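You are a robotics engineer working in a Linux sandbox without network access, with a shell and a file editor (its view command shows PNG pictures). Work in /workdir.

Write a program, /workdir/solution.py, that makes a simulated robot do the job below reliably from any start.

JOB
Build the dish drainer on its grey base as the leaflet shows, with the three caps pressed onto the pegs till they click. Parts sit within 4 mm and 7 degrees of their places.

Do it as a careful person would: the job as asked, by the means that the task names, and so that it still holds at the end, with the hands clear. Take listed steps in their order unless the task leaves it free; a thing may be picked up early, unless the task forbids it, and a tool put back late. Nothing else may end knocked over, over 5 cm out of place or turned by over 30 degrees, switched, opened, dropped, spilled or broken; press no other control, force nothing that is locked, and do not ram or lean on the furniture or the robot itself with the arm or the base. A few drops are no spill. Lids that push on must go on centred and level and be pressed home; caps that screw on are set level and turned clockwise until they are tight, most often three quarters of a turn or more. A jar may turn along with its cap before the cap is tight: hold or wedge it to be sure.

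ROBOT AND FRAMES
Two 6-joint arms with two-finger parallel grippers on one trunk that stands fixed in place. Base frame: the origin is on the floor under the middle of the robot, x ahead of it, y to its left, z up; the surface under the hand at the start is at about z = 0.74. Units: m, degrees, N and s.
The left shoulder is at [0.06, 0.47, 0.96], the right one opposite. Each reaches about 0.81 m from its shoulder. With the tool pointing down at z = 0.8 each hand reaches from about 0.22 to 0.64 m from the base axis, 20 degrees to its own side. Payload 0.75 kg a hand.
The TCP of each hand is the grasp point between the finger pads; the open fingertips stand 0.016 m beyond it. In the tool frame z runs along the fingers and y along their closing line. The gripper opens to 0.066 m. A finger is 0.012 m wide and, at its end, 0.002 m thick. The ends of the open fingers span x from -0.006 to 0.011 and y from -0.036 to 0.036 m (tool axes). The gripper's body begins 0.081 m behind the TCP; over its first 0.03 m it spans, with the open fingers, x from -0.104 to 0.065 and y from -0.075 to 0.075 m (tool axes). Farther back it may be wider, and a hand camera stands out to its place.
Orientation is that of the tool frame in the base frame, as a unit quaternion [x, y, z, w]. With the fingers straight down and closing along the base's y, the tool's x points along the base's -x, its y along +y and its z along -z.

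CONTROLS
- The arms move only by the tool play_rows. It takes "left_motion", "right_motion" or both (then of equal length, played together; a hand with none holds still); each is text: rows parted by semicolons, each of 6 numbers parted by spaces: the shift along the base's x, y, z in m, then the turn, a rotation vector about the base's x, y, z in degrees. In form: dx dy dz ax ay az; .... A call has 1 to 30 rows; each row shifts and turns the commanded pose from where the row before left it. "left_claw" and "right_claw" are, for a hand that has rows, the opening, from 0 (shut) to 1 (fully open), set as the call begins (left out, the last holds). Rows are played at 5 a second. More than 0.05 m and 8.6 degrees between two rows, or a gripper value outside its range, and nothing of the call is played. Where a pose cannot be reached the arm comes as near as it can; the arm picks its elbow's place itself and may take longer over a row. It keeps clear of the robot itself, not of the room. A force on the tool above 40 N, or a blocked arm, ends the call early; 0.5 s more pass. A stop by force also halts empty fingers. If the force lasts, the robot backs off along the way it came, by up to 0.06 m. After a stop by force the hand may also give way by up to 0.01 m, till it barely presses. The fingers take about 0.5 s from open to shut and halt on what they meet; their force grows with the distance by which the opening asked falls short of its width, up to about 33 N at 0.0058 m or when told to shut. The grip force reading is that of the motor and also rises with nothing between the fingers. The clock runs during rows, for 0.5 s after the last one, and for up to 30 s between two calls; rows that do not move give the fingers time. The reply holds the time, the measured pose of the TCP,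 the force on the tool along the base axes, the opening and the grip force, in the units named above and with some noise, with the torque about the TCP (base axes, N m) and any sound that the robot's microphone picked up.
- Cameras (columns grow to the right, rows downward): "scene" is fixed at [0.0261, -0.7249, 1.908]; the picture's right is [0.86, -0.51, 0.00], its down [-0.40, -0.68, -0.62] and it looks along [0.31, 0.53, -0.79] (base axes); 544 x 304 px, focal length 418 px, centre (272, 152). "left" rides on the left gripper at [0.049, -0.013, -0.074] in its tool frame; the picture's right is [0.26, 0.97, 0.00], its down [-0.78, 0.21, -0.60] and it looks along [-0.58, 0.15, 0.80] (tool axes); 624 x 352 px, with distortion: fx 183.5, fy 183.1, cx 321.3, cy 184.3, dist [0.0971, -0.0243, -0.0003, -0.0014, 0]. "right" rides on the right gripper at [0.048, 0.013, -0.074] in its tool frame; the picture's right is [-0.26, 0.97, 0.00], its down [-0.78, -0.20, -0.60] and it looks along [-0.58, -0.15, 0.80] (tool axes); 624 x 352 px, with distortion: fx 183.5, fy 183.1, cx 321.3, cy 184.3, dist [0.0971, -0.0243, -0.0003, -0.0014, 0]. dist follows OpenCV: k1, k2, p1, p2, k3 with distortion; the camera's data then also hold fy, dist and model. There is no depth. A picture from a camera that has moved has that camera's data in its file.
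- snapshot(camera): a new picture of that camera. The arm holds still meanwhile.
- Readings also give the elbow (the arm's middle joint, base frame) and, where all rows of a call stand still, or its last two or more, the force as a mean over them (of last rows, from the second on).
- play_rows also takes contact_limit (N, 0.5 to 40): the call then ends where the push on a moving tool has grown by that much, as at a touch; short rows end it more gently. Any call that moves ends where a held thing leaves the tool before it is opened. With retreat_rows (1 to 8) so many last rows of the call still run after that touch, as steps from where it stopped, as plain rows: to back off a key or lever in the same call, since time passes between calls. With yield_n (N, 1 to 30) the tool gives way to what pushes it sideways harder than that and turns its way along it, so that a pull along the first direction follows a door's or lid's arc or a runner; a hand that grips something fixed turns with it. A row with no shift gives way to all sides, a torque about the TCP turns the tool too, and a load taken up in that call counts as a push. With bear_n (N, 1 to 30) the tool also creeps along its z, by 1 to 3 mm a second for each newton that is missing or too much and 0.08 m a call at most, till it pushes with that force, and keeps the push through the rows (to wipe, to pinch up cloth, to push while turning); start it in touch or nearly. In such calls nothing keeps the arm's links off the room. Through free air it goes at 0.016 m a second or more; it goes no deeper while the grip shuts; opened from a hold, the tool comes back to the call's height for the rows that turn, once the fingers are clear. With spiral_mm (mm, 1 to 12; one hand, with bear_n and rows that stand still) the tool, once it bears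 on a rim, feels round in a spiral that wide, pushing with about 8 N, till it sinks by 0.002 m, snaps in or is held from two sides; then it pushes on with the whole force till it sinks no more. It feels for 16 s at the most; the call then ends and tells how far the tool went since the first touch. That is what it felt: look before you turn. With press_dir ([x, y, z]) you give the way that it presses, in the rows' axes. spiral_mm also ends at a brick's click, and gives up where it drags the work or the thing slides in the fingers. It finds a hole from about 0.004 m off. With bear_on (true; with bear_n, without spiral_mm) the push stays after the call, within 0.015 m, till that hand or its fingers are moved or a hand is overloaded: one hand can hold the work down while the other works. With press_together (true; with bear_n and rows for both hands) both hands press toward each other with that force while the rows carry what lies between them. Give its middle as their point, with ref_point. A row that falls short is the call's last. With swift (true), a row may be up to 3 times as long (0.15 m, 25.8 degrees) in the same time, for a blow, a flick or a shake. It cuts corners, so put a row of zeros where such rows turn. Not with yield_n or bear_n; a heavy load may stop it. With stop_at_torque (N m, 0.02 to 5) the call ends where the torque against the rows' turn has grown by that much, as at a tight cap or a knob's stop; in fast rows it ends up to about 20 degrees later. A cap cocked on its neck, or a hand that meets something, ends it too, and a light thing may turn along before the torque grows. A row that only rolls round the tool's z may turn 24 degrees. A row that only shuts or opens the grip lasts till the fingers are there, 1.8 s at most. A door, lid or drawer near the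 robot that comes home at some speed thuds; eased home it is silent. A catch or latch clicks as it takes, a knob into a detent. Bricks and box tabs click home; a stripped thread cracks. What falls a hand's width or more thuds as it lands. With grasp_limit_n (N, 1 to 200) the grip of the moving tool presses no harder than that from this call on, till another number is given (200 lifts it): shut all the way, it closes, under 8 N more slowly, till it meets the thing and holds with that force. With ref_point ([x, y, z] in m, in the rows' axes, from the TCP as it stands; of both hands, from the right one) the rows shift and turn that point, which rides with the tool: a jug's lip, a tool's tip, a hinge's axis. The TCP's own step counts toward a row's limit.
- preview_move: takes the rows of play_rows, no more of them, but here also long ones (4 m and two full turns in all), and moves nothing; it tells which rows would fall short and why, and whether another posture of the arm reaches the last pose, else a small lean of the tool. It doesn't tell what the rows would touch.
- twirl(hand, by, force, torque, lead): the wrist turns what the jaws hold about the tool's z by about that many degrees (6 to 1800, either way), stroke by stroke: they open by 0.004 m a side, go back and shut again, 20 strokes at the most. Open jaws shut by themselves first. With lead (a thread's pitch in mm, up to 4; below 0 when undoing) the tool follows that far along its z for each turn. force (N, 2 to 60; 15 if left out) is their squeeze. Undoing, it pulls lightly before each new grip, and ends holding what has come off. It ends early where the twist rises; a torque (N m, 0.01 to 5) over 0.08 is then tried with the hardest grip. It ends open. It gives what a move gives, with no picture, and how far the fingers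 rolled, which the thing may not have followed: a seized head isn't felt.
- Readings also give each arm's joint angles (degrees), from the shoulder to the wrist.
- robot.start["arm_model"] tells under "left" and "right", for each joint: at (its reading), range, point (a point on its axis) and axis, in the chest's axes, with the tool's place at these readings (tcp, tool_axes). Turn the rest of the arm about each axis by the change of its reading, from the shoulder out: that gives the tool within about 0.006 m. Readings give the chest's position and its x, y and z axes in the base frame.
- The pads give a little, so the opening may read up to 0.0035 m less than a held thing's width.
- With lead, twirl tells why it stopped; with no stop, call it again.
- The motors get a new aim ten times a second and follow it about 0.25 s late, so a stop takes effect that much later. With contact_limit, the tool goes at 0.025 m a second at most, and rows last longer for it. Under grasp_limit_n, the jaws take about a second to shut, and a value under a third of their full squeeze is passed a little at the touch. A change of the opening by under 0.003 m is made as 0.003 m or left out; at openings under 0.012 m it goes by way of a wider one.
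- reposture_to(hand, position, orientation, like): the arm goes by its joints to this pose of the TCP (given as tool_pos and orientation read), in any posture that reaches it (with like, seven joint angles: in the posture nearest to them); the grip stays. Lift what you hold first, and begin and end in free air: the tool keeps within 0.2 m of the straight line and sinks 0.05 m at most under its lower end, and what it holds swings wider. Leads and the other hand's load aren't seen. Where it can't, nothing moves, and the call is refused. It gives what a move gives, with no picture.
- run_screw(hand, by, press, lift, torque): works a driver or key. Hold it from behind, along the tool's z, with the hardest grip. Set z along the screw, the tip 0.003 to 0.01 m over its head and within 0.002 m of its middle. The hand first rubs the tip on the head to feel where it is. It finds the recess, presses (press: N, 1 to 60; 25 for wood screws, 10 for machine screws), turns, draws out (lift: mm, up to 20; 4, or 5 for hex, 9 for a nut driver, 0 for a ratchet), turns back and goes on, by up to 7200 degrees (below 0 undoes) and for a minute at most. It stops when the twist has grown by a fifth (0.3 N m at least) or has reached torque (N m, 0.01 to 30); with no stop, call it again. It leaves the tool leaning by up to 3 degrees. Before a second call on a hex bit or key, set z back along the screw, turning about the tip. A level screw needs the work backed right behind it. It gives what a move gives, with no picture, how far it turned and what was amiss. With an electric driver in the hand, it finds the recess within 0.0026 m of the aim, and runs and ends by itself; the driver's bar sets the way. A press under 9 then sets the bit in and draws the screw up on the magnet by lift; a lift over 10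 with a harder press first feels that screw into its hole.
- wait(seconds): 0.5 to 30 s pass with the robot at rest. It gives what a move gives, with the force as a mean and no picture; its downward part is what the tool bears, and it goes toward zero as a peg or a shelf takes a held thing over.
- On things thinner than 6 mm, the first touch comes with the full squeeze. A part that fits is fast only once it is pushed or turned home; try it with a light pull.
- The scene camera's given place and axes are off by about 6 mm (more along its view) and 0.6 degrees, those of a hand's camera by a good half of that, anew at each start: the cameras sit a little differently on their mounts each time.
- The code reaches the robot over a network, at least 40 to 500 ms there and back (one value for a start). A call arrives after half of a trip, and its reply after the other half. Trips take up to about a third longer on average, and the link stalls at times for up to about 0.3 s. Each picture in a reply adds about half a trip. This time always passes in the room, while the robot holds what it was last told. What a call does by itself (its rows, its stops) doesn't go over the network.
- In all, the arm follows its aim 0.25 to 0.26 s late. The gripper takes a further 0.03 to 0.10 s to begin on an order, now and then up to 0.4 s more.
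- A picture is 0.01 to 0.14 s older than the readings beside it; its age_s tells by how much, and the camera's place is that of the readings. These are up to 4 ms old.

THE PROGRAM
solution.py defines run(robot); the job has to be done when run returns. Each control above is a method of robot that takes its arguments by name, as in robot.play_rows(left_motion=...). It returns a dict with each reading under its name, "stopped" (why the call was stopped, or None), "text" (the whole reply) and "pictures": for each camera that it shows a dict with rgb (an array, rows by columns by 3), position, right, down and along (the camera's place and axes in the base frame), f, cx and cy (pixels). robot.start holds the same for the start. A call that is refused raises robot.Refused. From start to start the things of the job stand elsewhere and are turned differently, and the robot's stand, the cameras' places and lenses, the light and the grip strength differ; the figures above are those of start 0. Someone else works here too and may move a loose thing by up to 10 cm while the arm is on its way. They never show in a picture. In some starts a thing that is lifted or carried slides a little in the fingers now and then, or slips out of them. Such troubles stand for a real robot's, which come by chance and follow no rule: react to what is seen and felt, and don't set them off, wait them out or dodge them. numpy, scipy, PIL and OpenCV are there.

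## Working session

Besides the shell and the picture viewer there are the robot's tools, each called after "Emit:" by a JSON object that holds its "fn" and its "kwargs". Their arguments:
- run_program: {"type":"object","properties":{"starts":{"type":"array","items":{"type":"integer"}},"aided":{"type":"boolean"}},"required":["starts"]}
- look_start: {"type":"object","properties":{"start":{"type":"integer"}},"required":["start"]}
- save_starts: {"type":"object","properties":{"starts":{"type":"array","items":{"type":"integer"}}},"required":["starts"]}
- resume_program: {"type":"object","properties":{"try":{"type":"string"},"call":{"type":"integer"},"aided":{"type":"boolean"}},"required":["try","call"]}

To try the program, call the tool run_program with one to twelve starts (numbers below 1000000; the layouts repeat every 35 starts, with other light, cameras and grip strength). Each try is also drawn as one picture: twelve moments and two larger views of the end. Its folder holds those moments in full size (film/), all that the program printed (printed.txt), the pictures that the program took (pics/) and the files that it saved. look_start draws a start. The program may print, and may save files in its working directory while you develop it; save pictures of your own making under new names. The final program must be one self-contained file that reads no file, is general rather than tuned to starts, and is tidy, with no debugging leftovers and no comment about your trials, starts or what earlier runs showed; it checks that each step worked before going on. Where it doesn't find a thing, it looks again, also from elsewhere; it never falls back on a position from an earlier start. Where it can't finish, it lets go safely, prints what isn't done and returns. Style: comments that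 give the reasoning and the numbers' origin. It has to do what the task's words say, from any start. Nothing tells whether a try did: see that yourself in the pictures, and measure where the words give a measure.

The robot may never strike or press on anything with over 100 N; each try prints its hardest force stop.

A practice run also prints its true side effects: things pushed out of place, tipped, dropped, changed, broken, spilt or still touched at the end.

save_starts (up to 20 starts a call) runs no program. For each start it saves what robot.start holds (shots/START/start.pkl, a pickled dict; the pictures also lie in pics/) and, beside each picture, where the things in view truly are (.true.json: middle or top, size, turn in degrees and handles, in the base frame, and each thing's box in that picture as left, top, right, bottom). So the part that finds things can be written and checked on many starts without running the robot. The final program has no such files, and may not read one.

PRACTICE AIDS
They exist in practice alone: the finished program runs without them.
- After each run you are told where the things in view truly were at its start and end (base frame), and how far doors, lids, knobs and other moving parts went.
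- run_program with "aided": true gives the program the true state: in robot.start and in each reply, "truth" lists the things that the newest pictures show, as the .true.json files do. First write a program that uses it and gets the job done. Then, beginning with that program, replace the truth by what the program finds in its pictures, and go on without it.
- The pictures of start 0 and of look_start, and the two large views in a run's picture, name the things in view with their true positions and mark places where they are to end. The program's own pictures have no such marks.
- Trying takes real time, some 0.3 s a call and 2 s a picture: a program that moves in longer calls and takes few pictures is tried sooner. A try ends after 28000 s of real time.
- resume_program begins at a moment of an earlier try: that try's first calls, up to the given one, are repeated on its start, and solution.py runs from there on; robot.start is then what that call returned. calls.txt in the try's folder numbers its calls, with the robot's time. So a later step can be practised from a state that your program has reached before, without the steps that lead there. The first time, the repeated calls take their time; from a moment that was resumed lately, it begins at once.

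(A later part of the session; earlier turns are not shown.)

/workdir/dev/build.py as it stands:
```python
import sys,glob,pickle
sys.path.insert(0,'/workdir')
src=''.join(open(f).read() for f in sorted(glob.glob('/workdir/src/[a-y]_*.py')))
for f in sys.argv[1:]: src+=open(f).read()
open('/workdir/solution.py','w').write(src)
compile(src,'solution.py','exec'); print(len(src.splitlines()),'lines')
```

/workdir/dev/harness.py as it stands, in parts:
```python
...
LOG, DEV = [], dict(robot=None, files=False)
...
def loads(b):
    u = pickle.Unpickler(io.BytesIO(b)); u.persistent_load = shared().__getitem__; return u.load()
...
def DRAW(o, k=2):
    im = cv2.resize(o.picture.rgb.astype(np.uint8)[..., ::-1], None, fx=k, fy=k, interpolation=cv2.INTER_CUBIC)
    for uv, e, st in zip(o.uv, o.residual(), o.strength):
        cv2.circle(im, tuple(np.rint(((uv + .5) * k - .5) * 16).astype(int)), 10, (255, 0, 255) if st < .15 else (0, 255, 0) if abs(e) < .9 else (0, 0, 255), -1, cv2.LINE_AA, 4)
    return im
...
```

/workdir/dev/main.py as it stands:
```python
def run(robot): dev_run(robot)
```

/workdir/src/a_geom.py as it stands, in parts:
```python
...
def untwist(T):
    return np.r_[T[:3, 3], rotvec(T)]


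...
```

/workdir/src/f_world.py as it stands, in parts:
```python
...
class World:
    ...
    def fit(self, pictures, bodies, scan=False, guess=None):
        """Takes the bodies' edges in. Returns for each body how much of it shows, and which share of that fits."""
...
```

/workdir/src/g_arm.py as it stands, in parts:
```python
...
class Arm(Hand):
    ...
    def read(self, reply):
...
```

```bash
cd /workdir; cat src/f_world.py; cat tmp/b2.py tmp/v1.py; cat dev/collect.py
```

```text
# ----------------------------------------------------------------------------
# What is known: the poses of the parts and the errors of both arms, with one
# covariance over all of them (an iterated Kalman filter on the edges seen).
# ----------------------------------------------------------------------------
TABLE_Z = 0.74


def sigma(x, y, z, rx, ry, rz):
    """Six standard deviations, given in mm and degrees."""
    return np.array([x * MM, y * MM, z * MM, rx * DEG, ry * DEG, rz * DEG])


def level(xy, yaw):
    """The uncertainty of a thing that is known to stand flat."""
    return sigma(xy, xy, 0.15, 0.05, 0.05, yaw)


def adjoint(T):
    """Takes a twist in the frame T to the frame of T's parent."""
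    R, (x, y, z) = T[:3, :3], T[:3, 3]
    return np.block([[R, np.array([[0, -z, y], [z, 0, -x], [-y, x, 0]]) @ R], [np.zeros((3, 3)), R]])


class Hand:
    """Where a hand truly is. The task puts it some millimetres and degrees off its readings; an offset for
    each joint and for the arm's base explains that to 0.5 mm and 0.08 degrees, and 'slack' holds the rest."""
    SLACK = sigma(0.5, 0.5, 0.5, 0.08, 0.08, 0.08)

    def __init__(self, world, name, start):
        self.world, self.name = world, name
        model = start["arm_model"][name]
        read = pose(Rotation.from_matrix(np.array(model["tool_axes"]).T).as_matrix(),
                    np.add(model["tcp"], start["chest position"]))
        self.given_mount = inv(read) @ Picture(start["pictures"][name]).given
        self.tool = Node(name + " tool", read)
        self.base = world.add(Node(name + " base", shift(*SHOULDER[name])), sigma(7, 4, 3, 0.3, 0.3, 0.3))
        self.offsets = world.add(Angles(name + " offsets", np.zeros(6)), np.array([1.2, 0.6, 0.6, 3, 2, 2.8]) * DEG)
        self.slack = world.add(Node(name + " slack", np.eye(4)), self.SLACK)
        self.camera = world.add(Node(name + " camera", self.given_mount, self.tool), sigma(2, 2, 3.5, 0.25, 0.25, 0.25))
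        self.q, self.gap = inverse(name, read), start[name + "_finger_gap"]
        self.last_seen, self.whites = read, []

    def tool_at(self, q):
        return self.base.T @ shift(*-SHOULDER[self.name]) @ forward(self.name, q + self.offsets.T)[0] @ self.slack.T

    def nominal(self, T):
        """The true pose T as an arm without errors in base and slack would have to take it."""
        return shift(*SHOULDER[self.name]) @ inv(self.base.T) @ T @ inv(self.slack.T)

    def angles_for(self, T, near=None):
        return inverse(self.name, self.nominal(T), near) - self.offsets.T

    def sensitivity(self, q):
        """The tool's own twist for a change of the base, of the offsets and of the slack."""
        true_q = q + self.offsets.T
        R = forward(self.name, true_q)[0][:3, :3]
        return {self.base: adjoint(inv(self.tool.T) @ self.base.T),
                self.offsets: np.kron(np.eye(2), R.T) @ jacobian(self.name, true_q), self.slack: np.eye(6)}

    def forget_slack(self):
        """The slack holds for one neighbourhood: it fades over 0.15 m or 40 degrees."""
        way = untwist(inv(self.last_seen) @ self.tool.T)
        keep = np.exp(-np.linalg.norm(way[:3]) / 0.15 - np.linalg.norm(way[3:]) / (40 * DEG) - 0.03)
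        self.slack.T = twist(keep * untwist(self.slack.T))
        self.world.loosen(self.slack, self.SLACK * np.sqrt(1 - keep ** 2), keep)
        self.last_seen = self.tool.T


class World:
    """'bodies' are the things whose place is known; 'scenery' only stands in the way of hands and eyes."""

    def __init__(self):
        self.index, self.P, self.hands, self.bodies, self.scenery = {}, np.zeros((0, 0)), {}, [], []

    def add(self, node, spread):
        self.index[node] = len(self.index)
        self.P = np.pad(self.P, (0, 6))
        self.loosen(node, spread)
        return node

    def block(self, node):
        return slice(6 * self.index[node], 6 * self.index[node] + 6)

    def loosen(self, node, spread, keep=1.0, axes=None):
        """Adds uncertainty, along the node's own axes or those of the frame 'axes' (given in the node's frame)."""
        b = self.block(node)
        self.P[b] *= keep
        self.P[:, b] *= keep
        A = np.eye(6) if axes is None else adjoint(axes)
        self.P[b, b] += A @ np.diag(np.square(spread)) @ A.T

    def put(self, node, T, spread, parent=None, axes=None):
        """Starts the node afresh at T under 'parent'."""
        node.T, node.parent = T, parent
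        self.loosen(node, spread, 0.0, axes)
        self.bodies = [body for body in self.bodies if body is not node] + [node]

    def forget(self, node):
        self.bodies = [body for body in self.bodies if node not in body.chain()]

    def turn_round(self, node):
        """Takes the other end of a symmetric thing for its front."""
        b, signs = self.block(node), np.array([-1, -1, 1, -1, -1, 1])
        node.T = node.T @ flat(0, 0, np.pi)
        self.P[b] *= signs[:, None]
        self.P[:, b] *= signs

    def spread(self, node):
        return np.sqrt(np.diag(self.P)[self.block(node)])

    def save(self):
        return {node: (node.T, node.parent) for node in self.index}, self.P.copy(), self.bodies

    def restore(self, saved):
        for node, (T, parent) in saved[0].items():
            node.T, node.parent = T, parent
        self.P, self.bodies = saved[1].copy(), saved[2]
        self.pose_hands()

    def shift_from(self, saved, x):
        for node, i in self.index.items():
            node.T = node.moved(saved[0][node][0], x[6 * i:6 * i + 6])

    def pose_hands(self, picture=None):
        """Sets the hands as they stood for that picture, or as they stand now."""
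        for name, hand in self.hands.items():
            hand.tool.T = hand.tool_at(hand.q if picture is None else picture.angles[name])

    def take(self, hand, data):
        """Makes a picture ready for use."""
        picture = Picture(data)
        hand.q = refine(hand.name, hand.q, picture.given @ inv(hand.given_mount))
        picture.hand, picture.gap = hand, hand.gap
        picture.angles = {name: h.q.copy() for name, h in self.hands.items()}
        self.pose_hands()
        hand.forget_slack()
        self.pose_hands()
        self.prepare(picture)
        return picture

    def prepare(self, picture):
        hand = picture.hand
        C = hand.camera.world()
        picture.free[:] = True
        picture.hide(fingers(round(picture.gap / MM)), hand.camera.T, 4 + int(2.5 * self.spread(hand.camera)[:2].max() / MM))
        for other in self.hands.values():
            seen_from = inv(other.tool.T) @ C
            if other is not hand and np.linalg.norm(seen_from[:3, 3]) < 0.55:
                picture.hide(fingers(round(other.gap / MM)) + PALM, seen_from, 4)
        rays = picture.coarse_rays() @ C[:3, :3].T
        x, y, _ = (C[:3, 3] + rays * ((TABLE_Z - C[2, 3]) / np.minimum(rays[:, 2:], -1e-3))).T
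        bare = (np.abs(x - 0.52) < 0.24) & (np.abs(y) < 0.6)
        bare[bare] = np.isinf(cast(self.bodies, C[:3, 3], rays[bare])[0])
        picture.classify(picture.full_size(bare) > 0, hand.whites)

    def render(self, picture, shrink=0.0):
        """Depth, material and body for every second pixel."""
        self.pose_hands(picture)
        C = picture.hand.camera.world()
        return cast(self.bodies + self.scenery, C[:3, 3], picture.coarse_rays() @ C[:3, :3].T, shrink)

    def support(self, picture):
        """For each body, how many pixels it should fill and which share of them has its colour."""
        bodies, (_, material, which) = self.bodies, self.render(picture, 1.5 * MM)
        pixels, coloured = np.zeros((2, len(bodies)))
        for kind, like in picture.like.items():
            m = (material == kind) & picture.free[::2, ::2].ravel()
            black = (picture.light < -1.3) & (kind in (GREY, WALNUT))    # dark things show no hue in deep shade
            pixels += 4 * np.bincount(which[m], minlength=len(bodies))
            coloured += 4 * np.bincount(which[m], ((like > 0.3) | black)[::2, ::2].ravel()[m], len(bodies))
        self.pose_hands()
        return {body: (n, k / max(n, 1)) for body, n, k in zip(bodies, pixels, coloured)}

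    def rows(self, outline):
        """How far each edge point moves along its normal with each of the unknowns."""
        hands = list(self.hands.values())
        columns = {**self.index, **{hand.tool: len(self.index) + i for i, hand in enumerate(hands)}}
        J = outline.jacobian(columns)
        for hand in hands:
            of_tool = J[:, 6 * columns[hand.tool]:6 * columns[hand.tool] + 6]
            if of_tool.any():
                for node, M in hand.sensitivity(outline.picture.angles[hand.name]).items():
                    J[:, self.block(node)] += of_tool @ M
        return J[:, :len(self.P)]

    def outline(self, picture, bodies):
        self.pose_hands(picture)
        outline = Outline(picture, picture.hand.camera, bodies, self.bodies)
        outline.locate()
        return outline

    def blur(self, J, P=None):
        """How unsure each point's place is, in pixels."""
        return np.sqrt(np.maximum(((J @ (self.P if P is None else P)) * J).sum(1), 0))

    def doubt(self, body, points, covariance=None):
        """How unsure these points of the body are across its axis, against its parent."""
        P = self.P[self.block(body), self.block(body)] if covariance is None else covariance
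        return max(np.sqrt(np.trace(A @ P @ A.T) / 2) for point in points for A in [adjoint(shift(*-np.array(point)))[:2]])

    def foresee(self, picture, body, T):
        """The covariance that a held body would be left with after a picture like this one from the tool pose T."""
        picture.hand.tool.T = T
        outline = Outline(picture, picture.hand.camera, [body], self.bodies)
        outline.locate()
        J = outline.jacobian({body: 0})
        self.pose_hands()
        P = self.P[self.block(body), self.block(body)]
        return np.linalg.solve(np.eye(6) + P @ J.T @ (J * (2 * outline.weight * ~outline.creases())[:, None]), P)

    def scan(self, pictures, bodies):
        """Where the expectation is too vague for the nearest edge to be the right one: tries many poses
        within it against all edges near by, and draws the next ones round the best."""
        views = []
        for picture in pictures:
            o = self.outline(picture, bodies)
            if len(o.P) > 5:
                J = self.rows(o)
                s, score, _ = o.evidence(np.clip(3 * self.blur(J).max(), 3, 45))
                views.append((J, s[0], score * (o.weight * ~o.creases())[:, None]))
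        if not views:
            return np.zeros(len(self.P))
        values, vectors = np.linalg.eigh(self.P)
        root = vectors * np.sqrt(np.maximum(values, 0))
        _, reach, ways = np.linalg.svd(np.vstack([v[0] for v in views]) @ root, full_matrices=False)
        basis = root @ ways[:8].T
        scale = reach[0] / np.sqrt(sum(len(v[0]) for v in views))
        random, mean, spread = np.random.default_rng(0), np.zeros(basis.shape[1]), np.eye(basis.shape[1])
        for width in np.geomspace(max(scale / 4, 0.7), 0.7, 5):
            z = random.multivariate_normal(mean, spread, 1200)
            z[0] = mean
            total = -0.15 * (z ** 2).sum(1)
            for J, first, score in views:
                wide = ndimage.gaussian_filter1d(ndimage.maximum_filter1d(score, int(2 * width) | 1, axis=1), width, axis=1)
                at = np.rint(2 * (z @ (J @ basis).T - first)).astype(int)
                total += np.pad(wide, ((0, 0), (1, 1)))[np.arange(len(J)), np.clip(at + 1, 0, wide.shape[1] + 1)].sum(1)
            best = z[np.argsort(-total)[:40]]
            mean = best[0]
            spread = (best - mean).T @ (best - mean) / len(best) + 1e-6 * np.eye(len(mean))
        return basis @ mean

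    def fit(self, pictures, bodies, scan=False, guess=None):
        """Takes the bodies' edges in. Returns for each body how much of it shows, and which share of that fits."""
        if not bodies:
            return {}
        saved, eye = self.save(), np.eye(len(self.P))
        x = self.scan(pictures, bodies) if scan else np.zeros(len(eye)) if guess is None else guess
        self.shift_from(saved, x)
        H, outlines, widest = np.zeros_like(eye), [], 6.0 if scan or guess is not None else 14.0
        for narrowing in range(6):
            outlines = [o for o in (self.outline(p, bodies) for p in pictures) if len(o.P) > 2]
            for o in outlines:
                self.pose_hands(o.picture)
                o.reach = np.clip(3 * self.blur(self.rows(o)) + 1.5, 2, max(widest, 2))
                o.match(o.reach)
            for iteration in range(3):
                H, g = np.zeros_like(eye), np.zeros(len(eye))
                for o in outlines:
                    self.pose_hands(o.picture)
                    o.locate()
                    J, e, c = self.rows(o), o.residual(), np.maximum(o.reach / (2 + 1.5 * iteration), 0.45)
                    w = o.strength * o.weight / (c * (1 + (e / c) ** 2)) ** 2
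                    w *= np.where(o.creases(), 0.15 * (o.reach < 3), 1)
                    H += J.T @ (J * w[:, None])
                    g += J.T @ (w * e)
                x = np.linalg.solve(eye + self.P @ H, self.P @ (g + H @ x))
                self.shift_from(saved, x)
            widest = 0.55 * max((np.percentile(o.reach, 90) for o in outlines), default=0)
            if widest < 1.2 and narrowing:
                break
        self.P = np.linalg.solve(eye + self.P @ H, self.P)
        self.P = (self.P + self.P.T) / 2
        shown, fitting = np.zeros((2, len(bodies)))
        for o in outlines:
            self.pose_hands(o.picture)
            o.locate()
            weight = o.weight * ~o.creases()
            shown += np.bincount(o.owner, weight, len(bodies))
            fitting += np.bincount(o.owner, weight * (np.abs(o.residual()) < 0.9) * (o.strength > 0.12), len(bodies))
        self.outlines = outlines  #dev
        self.pose_hands()
        return {body: (n, k / max(n, 1e-6)) for body, n, k in zip(bodies, shown, fitting)}

    def refit(self, pictures, before, spreads):
        """Fits everything anew to all these pictures at once, from what was known of the hands 'before' them.
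        That outvotes an early mistake, which would stay in a fit picture by picture."""
        guess, self.P = np.zeros(len(self.P)), before[1].copy()
        for node in self.index:
            if node in self.bodies:
                self.loosen(node, spreads(node), 0.0)
            elif node.kind is None:
                old = before[0][node][0]
                guess[self.block(node)] = node.T - old if isinstance(node, Angles) else untwist(inv(old) @ node.T)
                node.T = old
        return self.fit(pictures, self.bodies, guess=guess)

    def fit_mount(self, hand, pictures):
        """Finds the camera's place on the hand from the open fingers. In the mean of several pictures
        they stay sharp while the background blurs."""
        grey = cv2.GaussianBlur(np.mean([p.rgb.mean(2) for p in pictures], 0), (0, 0), 0.6)
        lens, edges = pictures[0], np.repeat(FINGER_EDGES, (4, 14, 14), 0)
        along = np.r_[np.linspace(0.2, 0.8, 4), np.linspace(0.08, 0.92, 14), np.linspace(0.08, 0.92, 14)][:, None]
        points = edges[:, 0] + along * (edges[:, 1] - edges[:, 0]) + (0, lens.gap / 2, 0)
        points, ahead = (np.vstack([p, p * (1, -1, 1)]) for p in (points, points + 0.001 * (edges[:, 1] - edges[:, 0])))
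        side = np.repeat([1, -1], len(edges))[:, None]
        b, saved = self.block(hand.camera), self.save()

        def pixels(x, which=points):
            return lens.project(apply(inv(saved[0][hand.camera][0] @ twist(x)), which))[0]

        def contrast(uv, normal):
            """How much lighter it is just outside the finger than just inside."""
            out, inside = ((uv + k * normal).astype(np.float32) for k in (0.5, -0.5))
            return np.maximum(cv2.remap(grey, out[..., 0], out[..., 1], cv2.INTER_LINEAR)
                              - cv2.remap(grey, inside[..., 0], inside[..., 1], cv2.INTER_LINEAR), 0)

        x, H, eye = np.zeros(len(self.P)), np.zeros_like(self.P), np.eye(len(self.P))
        normal = unit(pixels(x[b], ahead) - pixels(x[b]))[:, ::-1] * (-1, 1) * side
        # A millimetre is 2.5 px this close, so the search begins on a grid over three sigmas.
        across = np.arange(-7, 7.1, 0.7)
        grid = np.array(list(itertools.product(across, across, np.arange(-10, 11, 2)))) * MM
        seen = lens.project((apply(inv(hand.camera.T), points) - grid[:, None]).reshape(-1, 3))[0].reshape(len(grid), -1, 2)
        rise = contrast(seen, 3 * normal)
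        x[b][:3] = grid[np.argmax((rise / (rise + 25)).sum(1))]
        for reach in (4, 3, 2, 2):
            uv = pixels(x[b])
            s = np.arange(-2 * reach - 1, 2 * reach + 2) / 2
            rise = contrast(uv[:, None] + s[:, None] * normal[:, None], normal[:, None])
            best = np.argmax((rise * np.exp(-0.5 * (s / reach) ** 2))[:, 1:-1], 1) + 1
            lo, top, hi = (rise[np.arange(len(best)), best + i] for i in (-1, 0, 1))
            between = np.clip(0.25 * (lo - hi) / np.minimum(lo - 2 * top + hi, -1e-6), -0.5, 0.5)
            goal = uv + (s[best] + between)[:, None] * normal
            J = np.stack([((pixels(x[b] + 1e-6 * d) - uv) * normal).sum(1) * 1e6 for d in np.eye(6)], 1)
            for iteration in range(3):
                e, c = ((goal - pixels(x[b])) * normal).sum(1), max(0.5, reach / (2 + 1.5 * iteration))
                w = 0.2 * top / (top + 8) / (c * (1 + (e / c) ** 2)) ** 2
                H[b, b], g = J.T @ (J * w[:, None]), np.zeros(len(x))
                g[b] = J.T @ (w * e)
                x = np.linalg.solve(eye + self.P @ H, self.P @ (g + H @ x))
        log("mount %.2f" % np.mean(np.abs(e) < 0.8))  #dev
        if np.mean(np.abs(e) < 0.8) > 0.7:
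            self.shift_from(saved, x)
            self.P = np.linalg.solve(eye + self.P @ H, self.P)
            self.pose_hands()
from sv import *
import collections
kind=sys.argv[1]; variant=sys.argv[2]; trials=int(sys.argv[3]); big=float(sys.argv[4]) if len(sys.argv)>4 else 1
if variant!='src': exec(open(f'tmp/{variant}.py').read())
class Rb: n=0; last={}; truth=[]
DEV['robot']=Rb(); res=collections.defaultdict(list); t=time.time()
for f in sorted(glob.glob(f'tmp/bench/{kind}_*.pkl')):
    job=loads(open(f,'rb').read()); arm,body,p=job.bench; sc=job.scene; arm.look=lambda:p
    ref=body.T; base=sc.save(); rnd=np.random.default_rng(sum(f.encode())); feet=KINDS[body.kind].feet
    for k in range(trials):
        sc.restore(base); job.slacken(body); LOG.clear()
        xi=rnd.uniform(-1,1,6)*dict(hoop=sigma(3,0,3,7,17,2),peg=sigma(3,0,4,1,15,0),cap=sigma(2,0,3,5,15,0),cup=sigma(4,0,5,1,12,0)).get(kind,sigma(12,0,3,0,8,0))*big
        body.T=twist(xi)@ref
        try: job.see(arm,body); e=np.linalg.norm(apply(body.T,feet)-apply(ref,feet),axis=1).max()*1000
        except Trouble: e=999
        res[f[-5]].append(e)
        if e>4 and '-v' in sys.argv: print(f[10:],(xi*U).round(0),'%.1f'%e,[l[:40] for l in LOG if 'WIDE' in l][-1:])
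for k,E in sorted(res.items()):
    E=np.array(E); print(kind,variant,'look',k,'n',len(E),'<2: %.2f  2-4: %.2f  4-8: %.2f  >8: %.2f trouble %.2f'%((E<2).mean(),((E>=2)&(E<4)).mean(),((E>=4)&(E<8)).mean(),((E>=8)&(E<999)).mean(),(E==999).mean()))
print('%.2f s each'%((time.time()-t)/sum(map(len,res.values()))))
TRIES=[(6,0),(6,8),(6,-8),(6,16),(6,-16),(18,0),(30,0)]
GOOD=0.8
def see(self, arm, body, *needed):
    scene, picture = self.scene, arm.look()
    seen = self.take_in(picture)
    start = best = scene.save(); merit = 1.05 * np.prod(seen[body][:2]) + 3
    for measure, turn in TRIES:
        scene.restore(start)
        body.T = pose(rot([0, turn * DEG, 0])) @ body.T
        self.slacken(body, measure)
        wide = scene.fit([picture], [body], scan=True)[body]
        if np.prod(wide) > merit:
            log("   WIDE", np.round(wide, 2), measure, turn)
            merit, best, seen[body] = np.prod(wide)+1, scene.save(), (*wide, *scene.support(picture)[body])
        if seen[body][1] > GOOD: break
    scene.restore(best)
    if absent(*seen[body]): raise Trouble()
Job.see=see

_pick = Job.pick
def pick(self, arm, body, G):
    _pick(self, arm, body, G)
    if body.kind in ('cap', 'cup'): return
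    place = bare_place(self.scene, arm)
    azimuth = np.arctan2(*(place - SHOULDER[arm.name])[1::-1])
    picture = self.view(arm, place, azimuth / DEG, 0.21)
    self.slacken(body)
    picture.about = body
    self.take_in(picture)
    self.bench = (arm, body, picture); self.truth = DEV['robot'].truth
    open('bench_%s_%d.pkl' % (body.kind.replace(' ', ''), picture.n), 'wb').write(dumps(self)); del self.bench
Job.pick = pick
_un = Scene.unfilled
def unfilled(self):
    u = _un(self)
    if u and u[0] == 'cap' and getattr(self, 'really', False): raise GiveUp('enough')
    return u
_build = Job.build
def build(self):
    while (to_do := self.scene.unfilled()) and to_do[0] != 'cap':
        checkpoint(self, to_do[0])
        _, body, legs = next_route(self.scene, to_do[0])
        if not legs: raise GiveUp("no way to the seat of a " + to_do[0])
        self.carry(body, legs)
        self.tidy()
    raise GiveUp('enough')
Job.build = build
```

```bash
cd /workdir; cat tmp/sv.py; cat dev/harness.py | head -120; cat tmp/mont.py
```

```text
import sys; sys.path.insert(0,'/workdir/dev')
from replay import *
import time
LAY=pickle.load(open('dev/lay.pkl','rb'))
def survey_data(run):
    start=pickle.load(open(f'runs/{run}/start.pkl','rb')); log=pickle.load(open(f'runs/{run}/log.pkl','rb'))
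    files=sorted(f for f in glob.glob(f'runs/{run}/pics/*.png') if '/000_' not in f and 'scene' not in f)
    class Rb: pass
    r=Rb(); r.start=start
    w=Scene(); w.hands={h:Arm(w,h,r) for h in HANDS}; P={h:[] for h in HANDS}
    for n,name,kw,rep in log:
        if name=='play_rows':
            for a in w.hands.values(): a.read(rep)
        elif kw['camera']!='scene': P[kw['camera']].append(w.take(w.hands[kw['camera']],picture_data(files.pop(0))))
    return w,P
def err(T,kind,s):
    best=min((np.linalg.norm(T[:2,3]-t[:2,3]),i,t) for i,(k,t) in enumerate(LAY[s%35]) if k==kind)[2]
    return np.r_[(T[:2,3]-best[:2,3])*1000,wrap(yaw_of(T)-yaw_of(best),2*np.pi if kind in('peg rail','holder') else np.pi)/DEG].round(1)
def DRAW(o, k=2):
    im = cv2.resize(o.picture.rgb.astype(np.uint8)[..., ::-1], None, fx=k, fy=k, interpolation=cv2.INTER_CUBIC)
    for uv, e, st in zip(o.uv, o.residual(), o.strength):
        cv2.circle(im, tuple(np.rint(((uv + .5) * k - .5) * 16).astype(int)), 12, (255, 0, 255) if st < .15 else (0, 255, 0) if abs(e) < .9 else (0, 0, 255), -1, cv2.LINE_AA, 4)
    return im


# ---- development harness ----
import pickle, os, time, io, traceback
np.set_printoptions(suppress=True, linewidth=200, precision=3)
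U = np.r_[[1000] * 3, [1 / DEG] * 3]
LOG, DEV = [], dict(robot=None, files=False)
def log(*a):
    r = DEV['robot']; LOG.append(('%d ' % r.n if r else '') + ' '.join(' '.join(str(v).split()) if isinstance(v, np.ndarray) else str(v) for v in a).replace('[ ', '[').replace(' ]', ']'))
    if DEV['files']: open('log.txt', 'a').write(LOG[-1] + '\n')
class Rec:
    def __init__(s, robot, n=0):
        s.r, s.start, s.Refused, s.n, s.log, s.truth, s.last = robot, robot.start, robot.Refused, n, [], [], {}
    def __getattr__(s, name):
        def call(**kw):
            r = getattr(s.r, name)(**kw); s.n += 1; s.last = r
            if r.get('truth') and name == 'snapshot': s.truth = r['truth']
            s.log.append((s.n, name, kw, {k: v for k, v in r.items() if k != 'pictures'}))
            more = [l for l in r['text'].split('\n') if not l.startswith(('left_', 'right_', 'chest', 't:')) and 'joints allow' not in l]
            if more and name != 'snapshot': log('  !!', ' | '.join(more)[:300])
            return r
        return call
def shared():
    d = {k: v for k, v in globals().items() if isinstance(v, type) and v.__module__ == Job.__module__}
    d.update({'S' + k: v for k, v in SHAPES.items()}); d.update({'K' + k: v for k, v in KINDS.items()}); d.update({'F' + str(k): v for k, v in FALLEN.items()}); d['robot'] = DEV['robot']
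    return d
def dumps(job):
    ids = {id(v): k for k, v in shared().items()}; f = io.BytesIO(); p = pickle.Pickler(f); p.persistent_id = lambda o: ids.get(id(o))
    job.scene.outlines = []; p.dump(job); return f.getvalue()
def loads(b):
    u = pickle.Unpickler(io.BytesIO(b)); u.persistent_load = shared().__getitem__; return u.load()
def upgrade(job):
    for a in job.arms.values(): a.__dict__.setdefault('whites', []); a.__dict__.setdefault('failed', []); a.__dict__.setdefault('hold', None)
    job.scene.__dict__.setdefault('margin', 0.0015); job.__dict__.setdefault('sweeps', 1); job.__dict__.setdefault('tray_set', True)
    for b in job.scene.index: b.__dict__.setdefault('doubts', 0); b.__dict__.setdefault('handling', KINDS.get(b.kind)); b.__dict__.setdefault('quality', 2.0)
    job.scene.__dict__.setdefault('scenery', [])
    for b in job.scene.scenery: b.__dict__.setdefault('handling', None)
    job.scene.__dict__.setdefault('reachable', (AREA.xy[..., 0] > job.scene.edge) & (FROM_SHOULDERS.min(0) < 0.8))
def checkpoint(job, name):
    job.mark = name
    if DEV['files']:
        open('ck%04d.pkl' % DEV['robot'].n, 'wb').write(dumps(job)); pickle.dump(DEV['robot'].log, open('log.pkl', 'wb'))
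    log('CK', name, 't', DEV['robot'].last.get('t'))
def describe(arm, T):
    q = inverse(arm.name, T) / DEG
    return 'reach %.3f lean %.0f q456 %.0f %.0f %.0f' % (np.linalg.norm(wrist_of(arm.name, T)), np.arccos(np.clip(-T[2, 2], -1, 1)) / DEG, *q[3:])
def relative_spread(w, arm, body, spot):
    pts = [(-.038, 0, 0), (.038, 0, 0)] if body.kind == 'hoop' else [(0, 0, 0)]
    def f(): w.pose_hands(); return (apply(body.world(), pts) - apply(spot.goal(), pts))[:, :2].ravel()
    saved, f0 = w.save(), f(); nodes = [body, arm.slack, arm.offsets, arm.base, w.tray] + [s.body for s in spot.supports if s.body]; J = np.zeros((len(f0), len(w.P)))
    for n in nodes:
        for i in range(6):
            T = n.T; n.T = n.moved(T, np.eye(6)[i] * 1e-5); J[:, w.block(n).start + i] = (f() - f0) * 1e5; n.T = T
    w.pose_hands(); return (np.sqrt(np.diag(J @ w.P @ J.T)) * 1000).round(1)
def DRAW(o, k=2):
    im = cv2.resize(o.picture.rgb.astype(np.uint8)[..., ::-1], None, fx=k, fy=k, interpolation=cv2.INTER_CUBIC)
    for uv, e, st in zip(o.uv, o.residual(), o.strength):
        cv2.circle(im, tuple(np.rint(((uv + .5) * k - .5) * 16).astype(int)), 10, (255, 0, 255) if st < .15 else (0, 255, 0) if abs(e) < .9 else (0, 0, 255), -1, cv2.LINE_AA, 4)
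    return im
MIDDLE = dict(tray=10, bearer=13, hoop=49, peg=55, cap=9, cup=44.5, holder=12); MIDDLE['hoop rail'] = 14; MIDDLE['peg rail'] = 21.5
def versus(b):
    X = b.world(); c = apply(X, (0, 0, MIDDLE[b.kind] * MM)); ts = [t for t in DEV['robot'].truth if TKIND.get(t['name'], t['name']) == b.kind]
    if not ts: return ''
    t = min(ts, key=lambda t: np.linalg.norm(c - t['centre'])); d = (c - t['centre']) * 1000
    return ' T(%.0f %.0f %.0f y%.1f t%.0f)' % (*d, wrap(yaw_of(X) / DEG - t['yaw'], 90) * (b.kind not in ('peg', 'cap', 'cup')), np.arccos(np.clip(X[2, 2], -1, 1)) / DEG - t['tilt'])
def note_view(job, arm, picture, saved, fits, colours, odd, needed):
    w = job.scene
    if DEV['files']: cv2.imwrite('v%04d.jpg' % getattr(picture, 'n', DEV['robot'].n), DRAW(w.outlines[0]) if w.outlines else picture.rgb[..., ::-1].astype(np.uint8), [1, 85])
    after, T1 = w.save(), arm.camera.world(); w.restore(saved); T0 = arm.camera.world(); w.restore(after); needed = [b for b in needed if b in saved[0]]
    log('   see', (untwist(inv(T0) @ T1) * U).round(1)[:3], *['%s %s %d/%.2f c%.2f' % (b.kind, ' '.join(str((untwist(inv(saved[0][b][0]) @ b.T) * U).round(1)).split()), *fits.get(b, (0, 0)), colours.get(b, (0, 0))[1]) + versus(b) for b in needed], 'tray' + versus(w.tray),
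        *['ODD %s %d/%.2f c%d/%.2f' % (b.kind, *fits[b], *colours[b]) for b in odd])
TKIND = {'drainer base': 'tray', 'notched bearer': 'bearer', 'plate hoop': 'hoop', 'glass peg': 'peg', 'cutlery cup': 'cup', 'peg cap': 'cap', 'hoop holder': 'holder'}
def judge(truth):
    B = [(k, flat(*t['centre'][:2], (t['yaw'] + (90 if k in ('bearer', 'hoop') else 0)) * DEG, t['centre'][2] - MIDDLE.get(k, 0) * MM)) for t in truth for k in [TKIND.get(t['name'], t['name'])]]
    tray = [T for k, T in B if k == 'tray']
    if not tray: return 'no truth'
    res = []
    for turn in (0, np.pi):
        out = []
        for k, T in B:
            if k in KINDS:
                e = min(((untwist(inv(tray[0] @ flat(0, 0, turn) @ S) @ T)[:3] * 1000) for S in dict(STEPS)[k]), key=np.linalg.norm); out.append((k, np.linalg.norm(e)))
        res.append(out)
    out = min(res, key=lambda o: sum(min(e, 20) for _, e in o))
    return 'JUDGE %s ' % ('ok' if max(e for _, e in out) < 3.5 else 'BAD') + ' '.join('%s%s%.1f' % (k[0], k[-1], e) for k, e in out)
def dev_run(robot):
    t = time.process_time(); DEV['files'] = True; pickle.dump(robot.start, open('start.pkl', 'wb'))
    r = DEV['robot'] = Rec(robot); resume = robot.start.get('t', 0) > 0
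    try:
        if resume:
            f = open('/workdir/dev/resume.txt').read().strip(); r.n = int(f[-8:-4]); job = loads(open('/workdir/runs/' + f, 'rb').read()); upgrade(job); job.resume()
        else: Job(r).run()
    except Exception:
        log(traceback.format_exc()); print(traceback.format_exc()[-300:])
    pickle.dump(r.log, open('log.pkl', 'wb')); r.snapshot(camera='scene')
    log(judge(r.truth), 'calls', r.n, 't', r.log[-2][3].get('t'), 'cpu %.0f' % (time.process_time() - t)); print(LOG[-1])

def yaw_of(T): return np.arctan2(T[1, 0], T[0, 0])
import cv2,glob,sys,numpy as np
run=sys.argv[1]; ns=[int(a) for a in sys.argv[2:]]
fs=sorted(glob.glob(f'/workdir/runs/{run}/v*.jpg'))
pick=[min(fs,key=lambda f:abs(int(f[-8:-4])-n)) for n in ns]; print([f[-8:-4] for f in pick])
ims=[cv2.resize(cv2.imread(f),(624,352),interpolation=cv2.INTER_AREA) for f in pick]
if len(ims)%2: ims.append(ims[0]*0)
cv2.imwrite('/workdir/tmp/m.jpg',np.vstack([np.hstack(ims[i:i+2]) for i in range(0,len(ims),2)]))
```

```bash
cd /workdir; export OMP_NUM_THREADS=1; python3 dev/build.py dev/harness.py dev/main.py; cat dev/replay.py | head -30; cat > tmp/x1.py <<'EOF'
from sv import *
kind=sys.argv[1]; off=int(sys.argv[2]) if len(sys.argv)>2 else 0
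class Rb: n=0; last={}; truth=[]
DEV['robot']=Rb(); ims=[]
fs=sorted(glob.glob(f'runs/044_*/bench_{kind}_*.pkl'))
for f in fs[off::max(1,len(fs)//6)][:6]:
    job=loads(open(f,'rb').read()); arm,body,p=job.bench; sc=job.scene
    r=sc.fit([p],[body])[body]; o=sc.outlines[0]
    print(f[9:],np.round(r,2),len(o.P),(untwist(body.T)*U).round(0))
    ims.append(cv2.resize(DRAW(o),(936,528),interpolation=cv2.INTER_AREA))
cv2.imwrite('tmp/m.jpg',np.vstack([np.hstack(ims[i:i+2]) for i in range(0,6,2)]))
EOF
PYTHONPATH=tmp python3 tmp/x1.py hoop
```

```text
2991 lines
import sys,glob,os; sys.path.insert(0,'/workdir'); os.chdir('/workdir')
for f in sorted(glob.glob('/workdir/src/[a-y]_*.py'))+['dev/harness.py']: exec(compile(open(f).read(),f,'exec'))
from tools import *
def picture_data(f):
    d=json.load(open(f.replace('.png','.json'))); d['rgb']=cv2.imread(f)[...,::-1].copy(); return d
class Replay:
    class Refused(Exception): pass
    class End(BaseException): pass
    def __init__(s,run,after=0,until=10**6):
        s.log=[l for l in pickle.load(open(f'/workdir/runs/{run}/log.pkl','rb'))]; s.i=0; s.n=after; s.last={}; s.truth=[]
        s.start=pickle.load(open(f'/workdir/runs/{run}/start.pkl','rb')) if os.path.exists(f'/workdir/runs/{run}/start.pkl') else None
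        snaps=[l[0] for l in s.log if l[1]=='snapshot']
        files=sorted([f for f in glob.glob(f'/workdir/runs/{run}/pics/*.png') if '/000_' not in f and 'scene' not in f],key=lambda f:int(f.split('/')[-1].split('_')[0]))
        s.files=dict(zip(snaps,files if len(files)<=len(snaps) or s.log[0][0]==1 else files[-len(snaps):]))
        s.log=[l for l in s.log if after<l[0]<=until]; DEV['robot']=s; s.prev=None
    def __getattr__(s,name):
        if name.startswith('__'): raise AttributeError(name)
        def call(**kw):
            skipped=None
            while True:
                if s.i>=len(s.log): raise Replay.End()
                n,what,k,r=s.log[s.i]
                if what==name or what=='snapshot': break
                s.i+=1; skipped=r
            if skipped is not None:
                for arm in s.job.arms.values(): arm.read(skipped)
                s.prev=skipped
            if what!=name: return s.prev
            s.i+=1; r=dict(r); s.n=n; s.last=r
            if name=='snapshot': r['pictures']={k['camera']:picture_data(s.files[n])}; s.truth=r.get('truth',[])Traceback (most recent call last):
  File "/workdir/tmp/x1.py", line 1, in <module>
    from sv import *
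  File "/workdir/tmp/sv.py", line 2, in <module>
    from replay import *
  File "/workdir/dev/replay.py", line 2, in <module>
    for f in sorted(glob.glob('/workdir/src/[a-y]_*.py'))+['dev/harness.py']: exec(compile(open(f).read(),f,'exec'))
                                                                              ~~~~^^^^^^^^^^^^^^^^^^^^^^^^^^^^^^^^^^
  File "/workdir/src/a_geom.py", line 12, in <module>
    import cv2
ModuleNotFoundError: No module named 'cv2'
```

```bash
cd /workdir; export OMP_NUM_THREADS=1; python3 tmp/x1.py hoop
```

```text
start139/bench_hoop_278.pkl [29.67  0.83] 58 [  13.  -54.   74.   -5. -162.  -53.]
start141/bench_hoop_378.pkl [24.02  0.91] 46 [  41.   53.   63.   14. -142.   45.]
start143/bench_hoop_298.pkl [24.25  0.88] 51 [  13.  -42.   81.   -3. -166.  -40.]
start145/bench_hoop_455.pkl [29.45  0.68] 56 [  15.  -43.   81.   -3. -166.  -41.]
start147/bench_hoop_368.pkl [24.2   0.96] 51 [  25.  -29.   85.   -4. -162.  -27.]
start149/bench_hoop_271.pkl [27.85  0.91] 57 [  12.  -54.   73.   -5. -162.  -53.]
```

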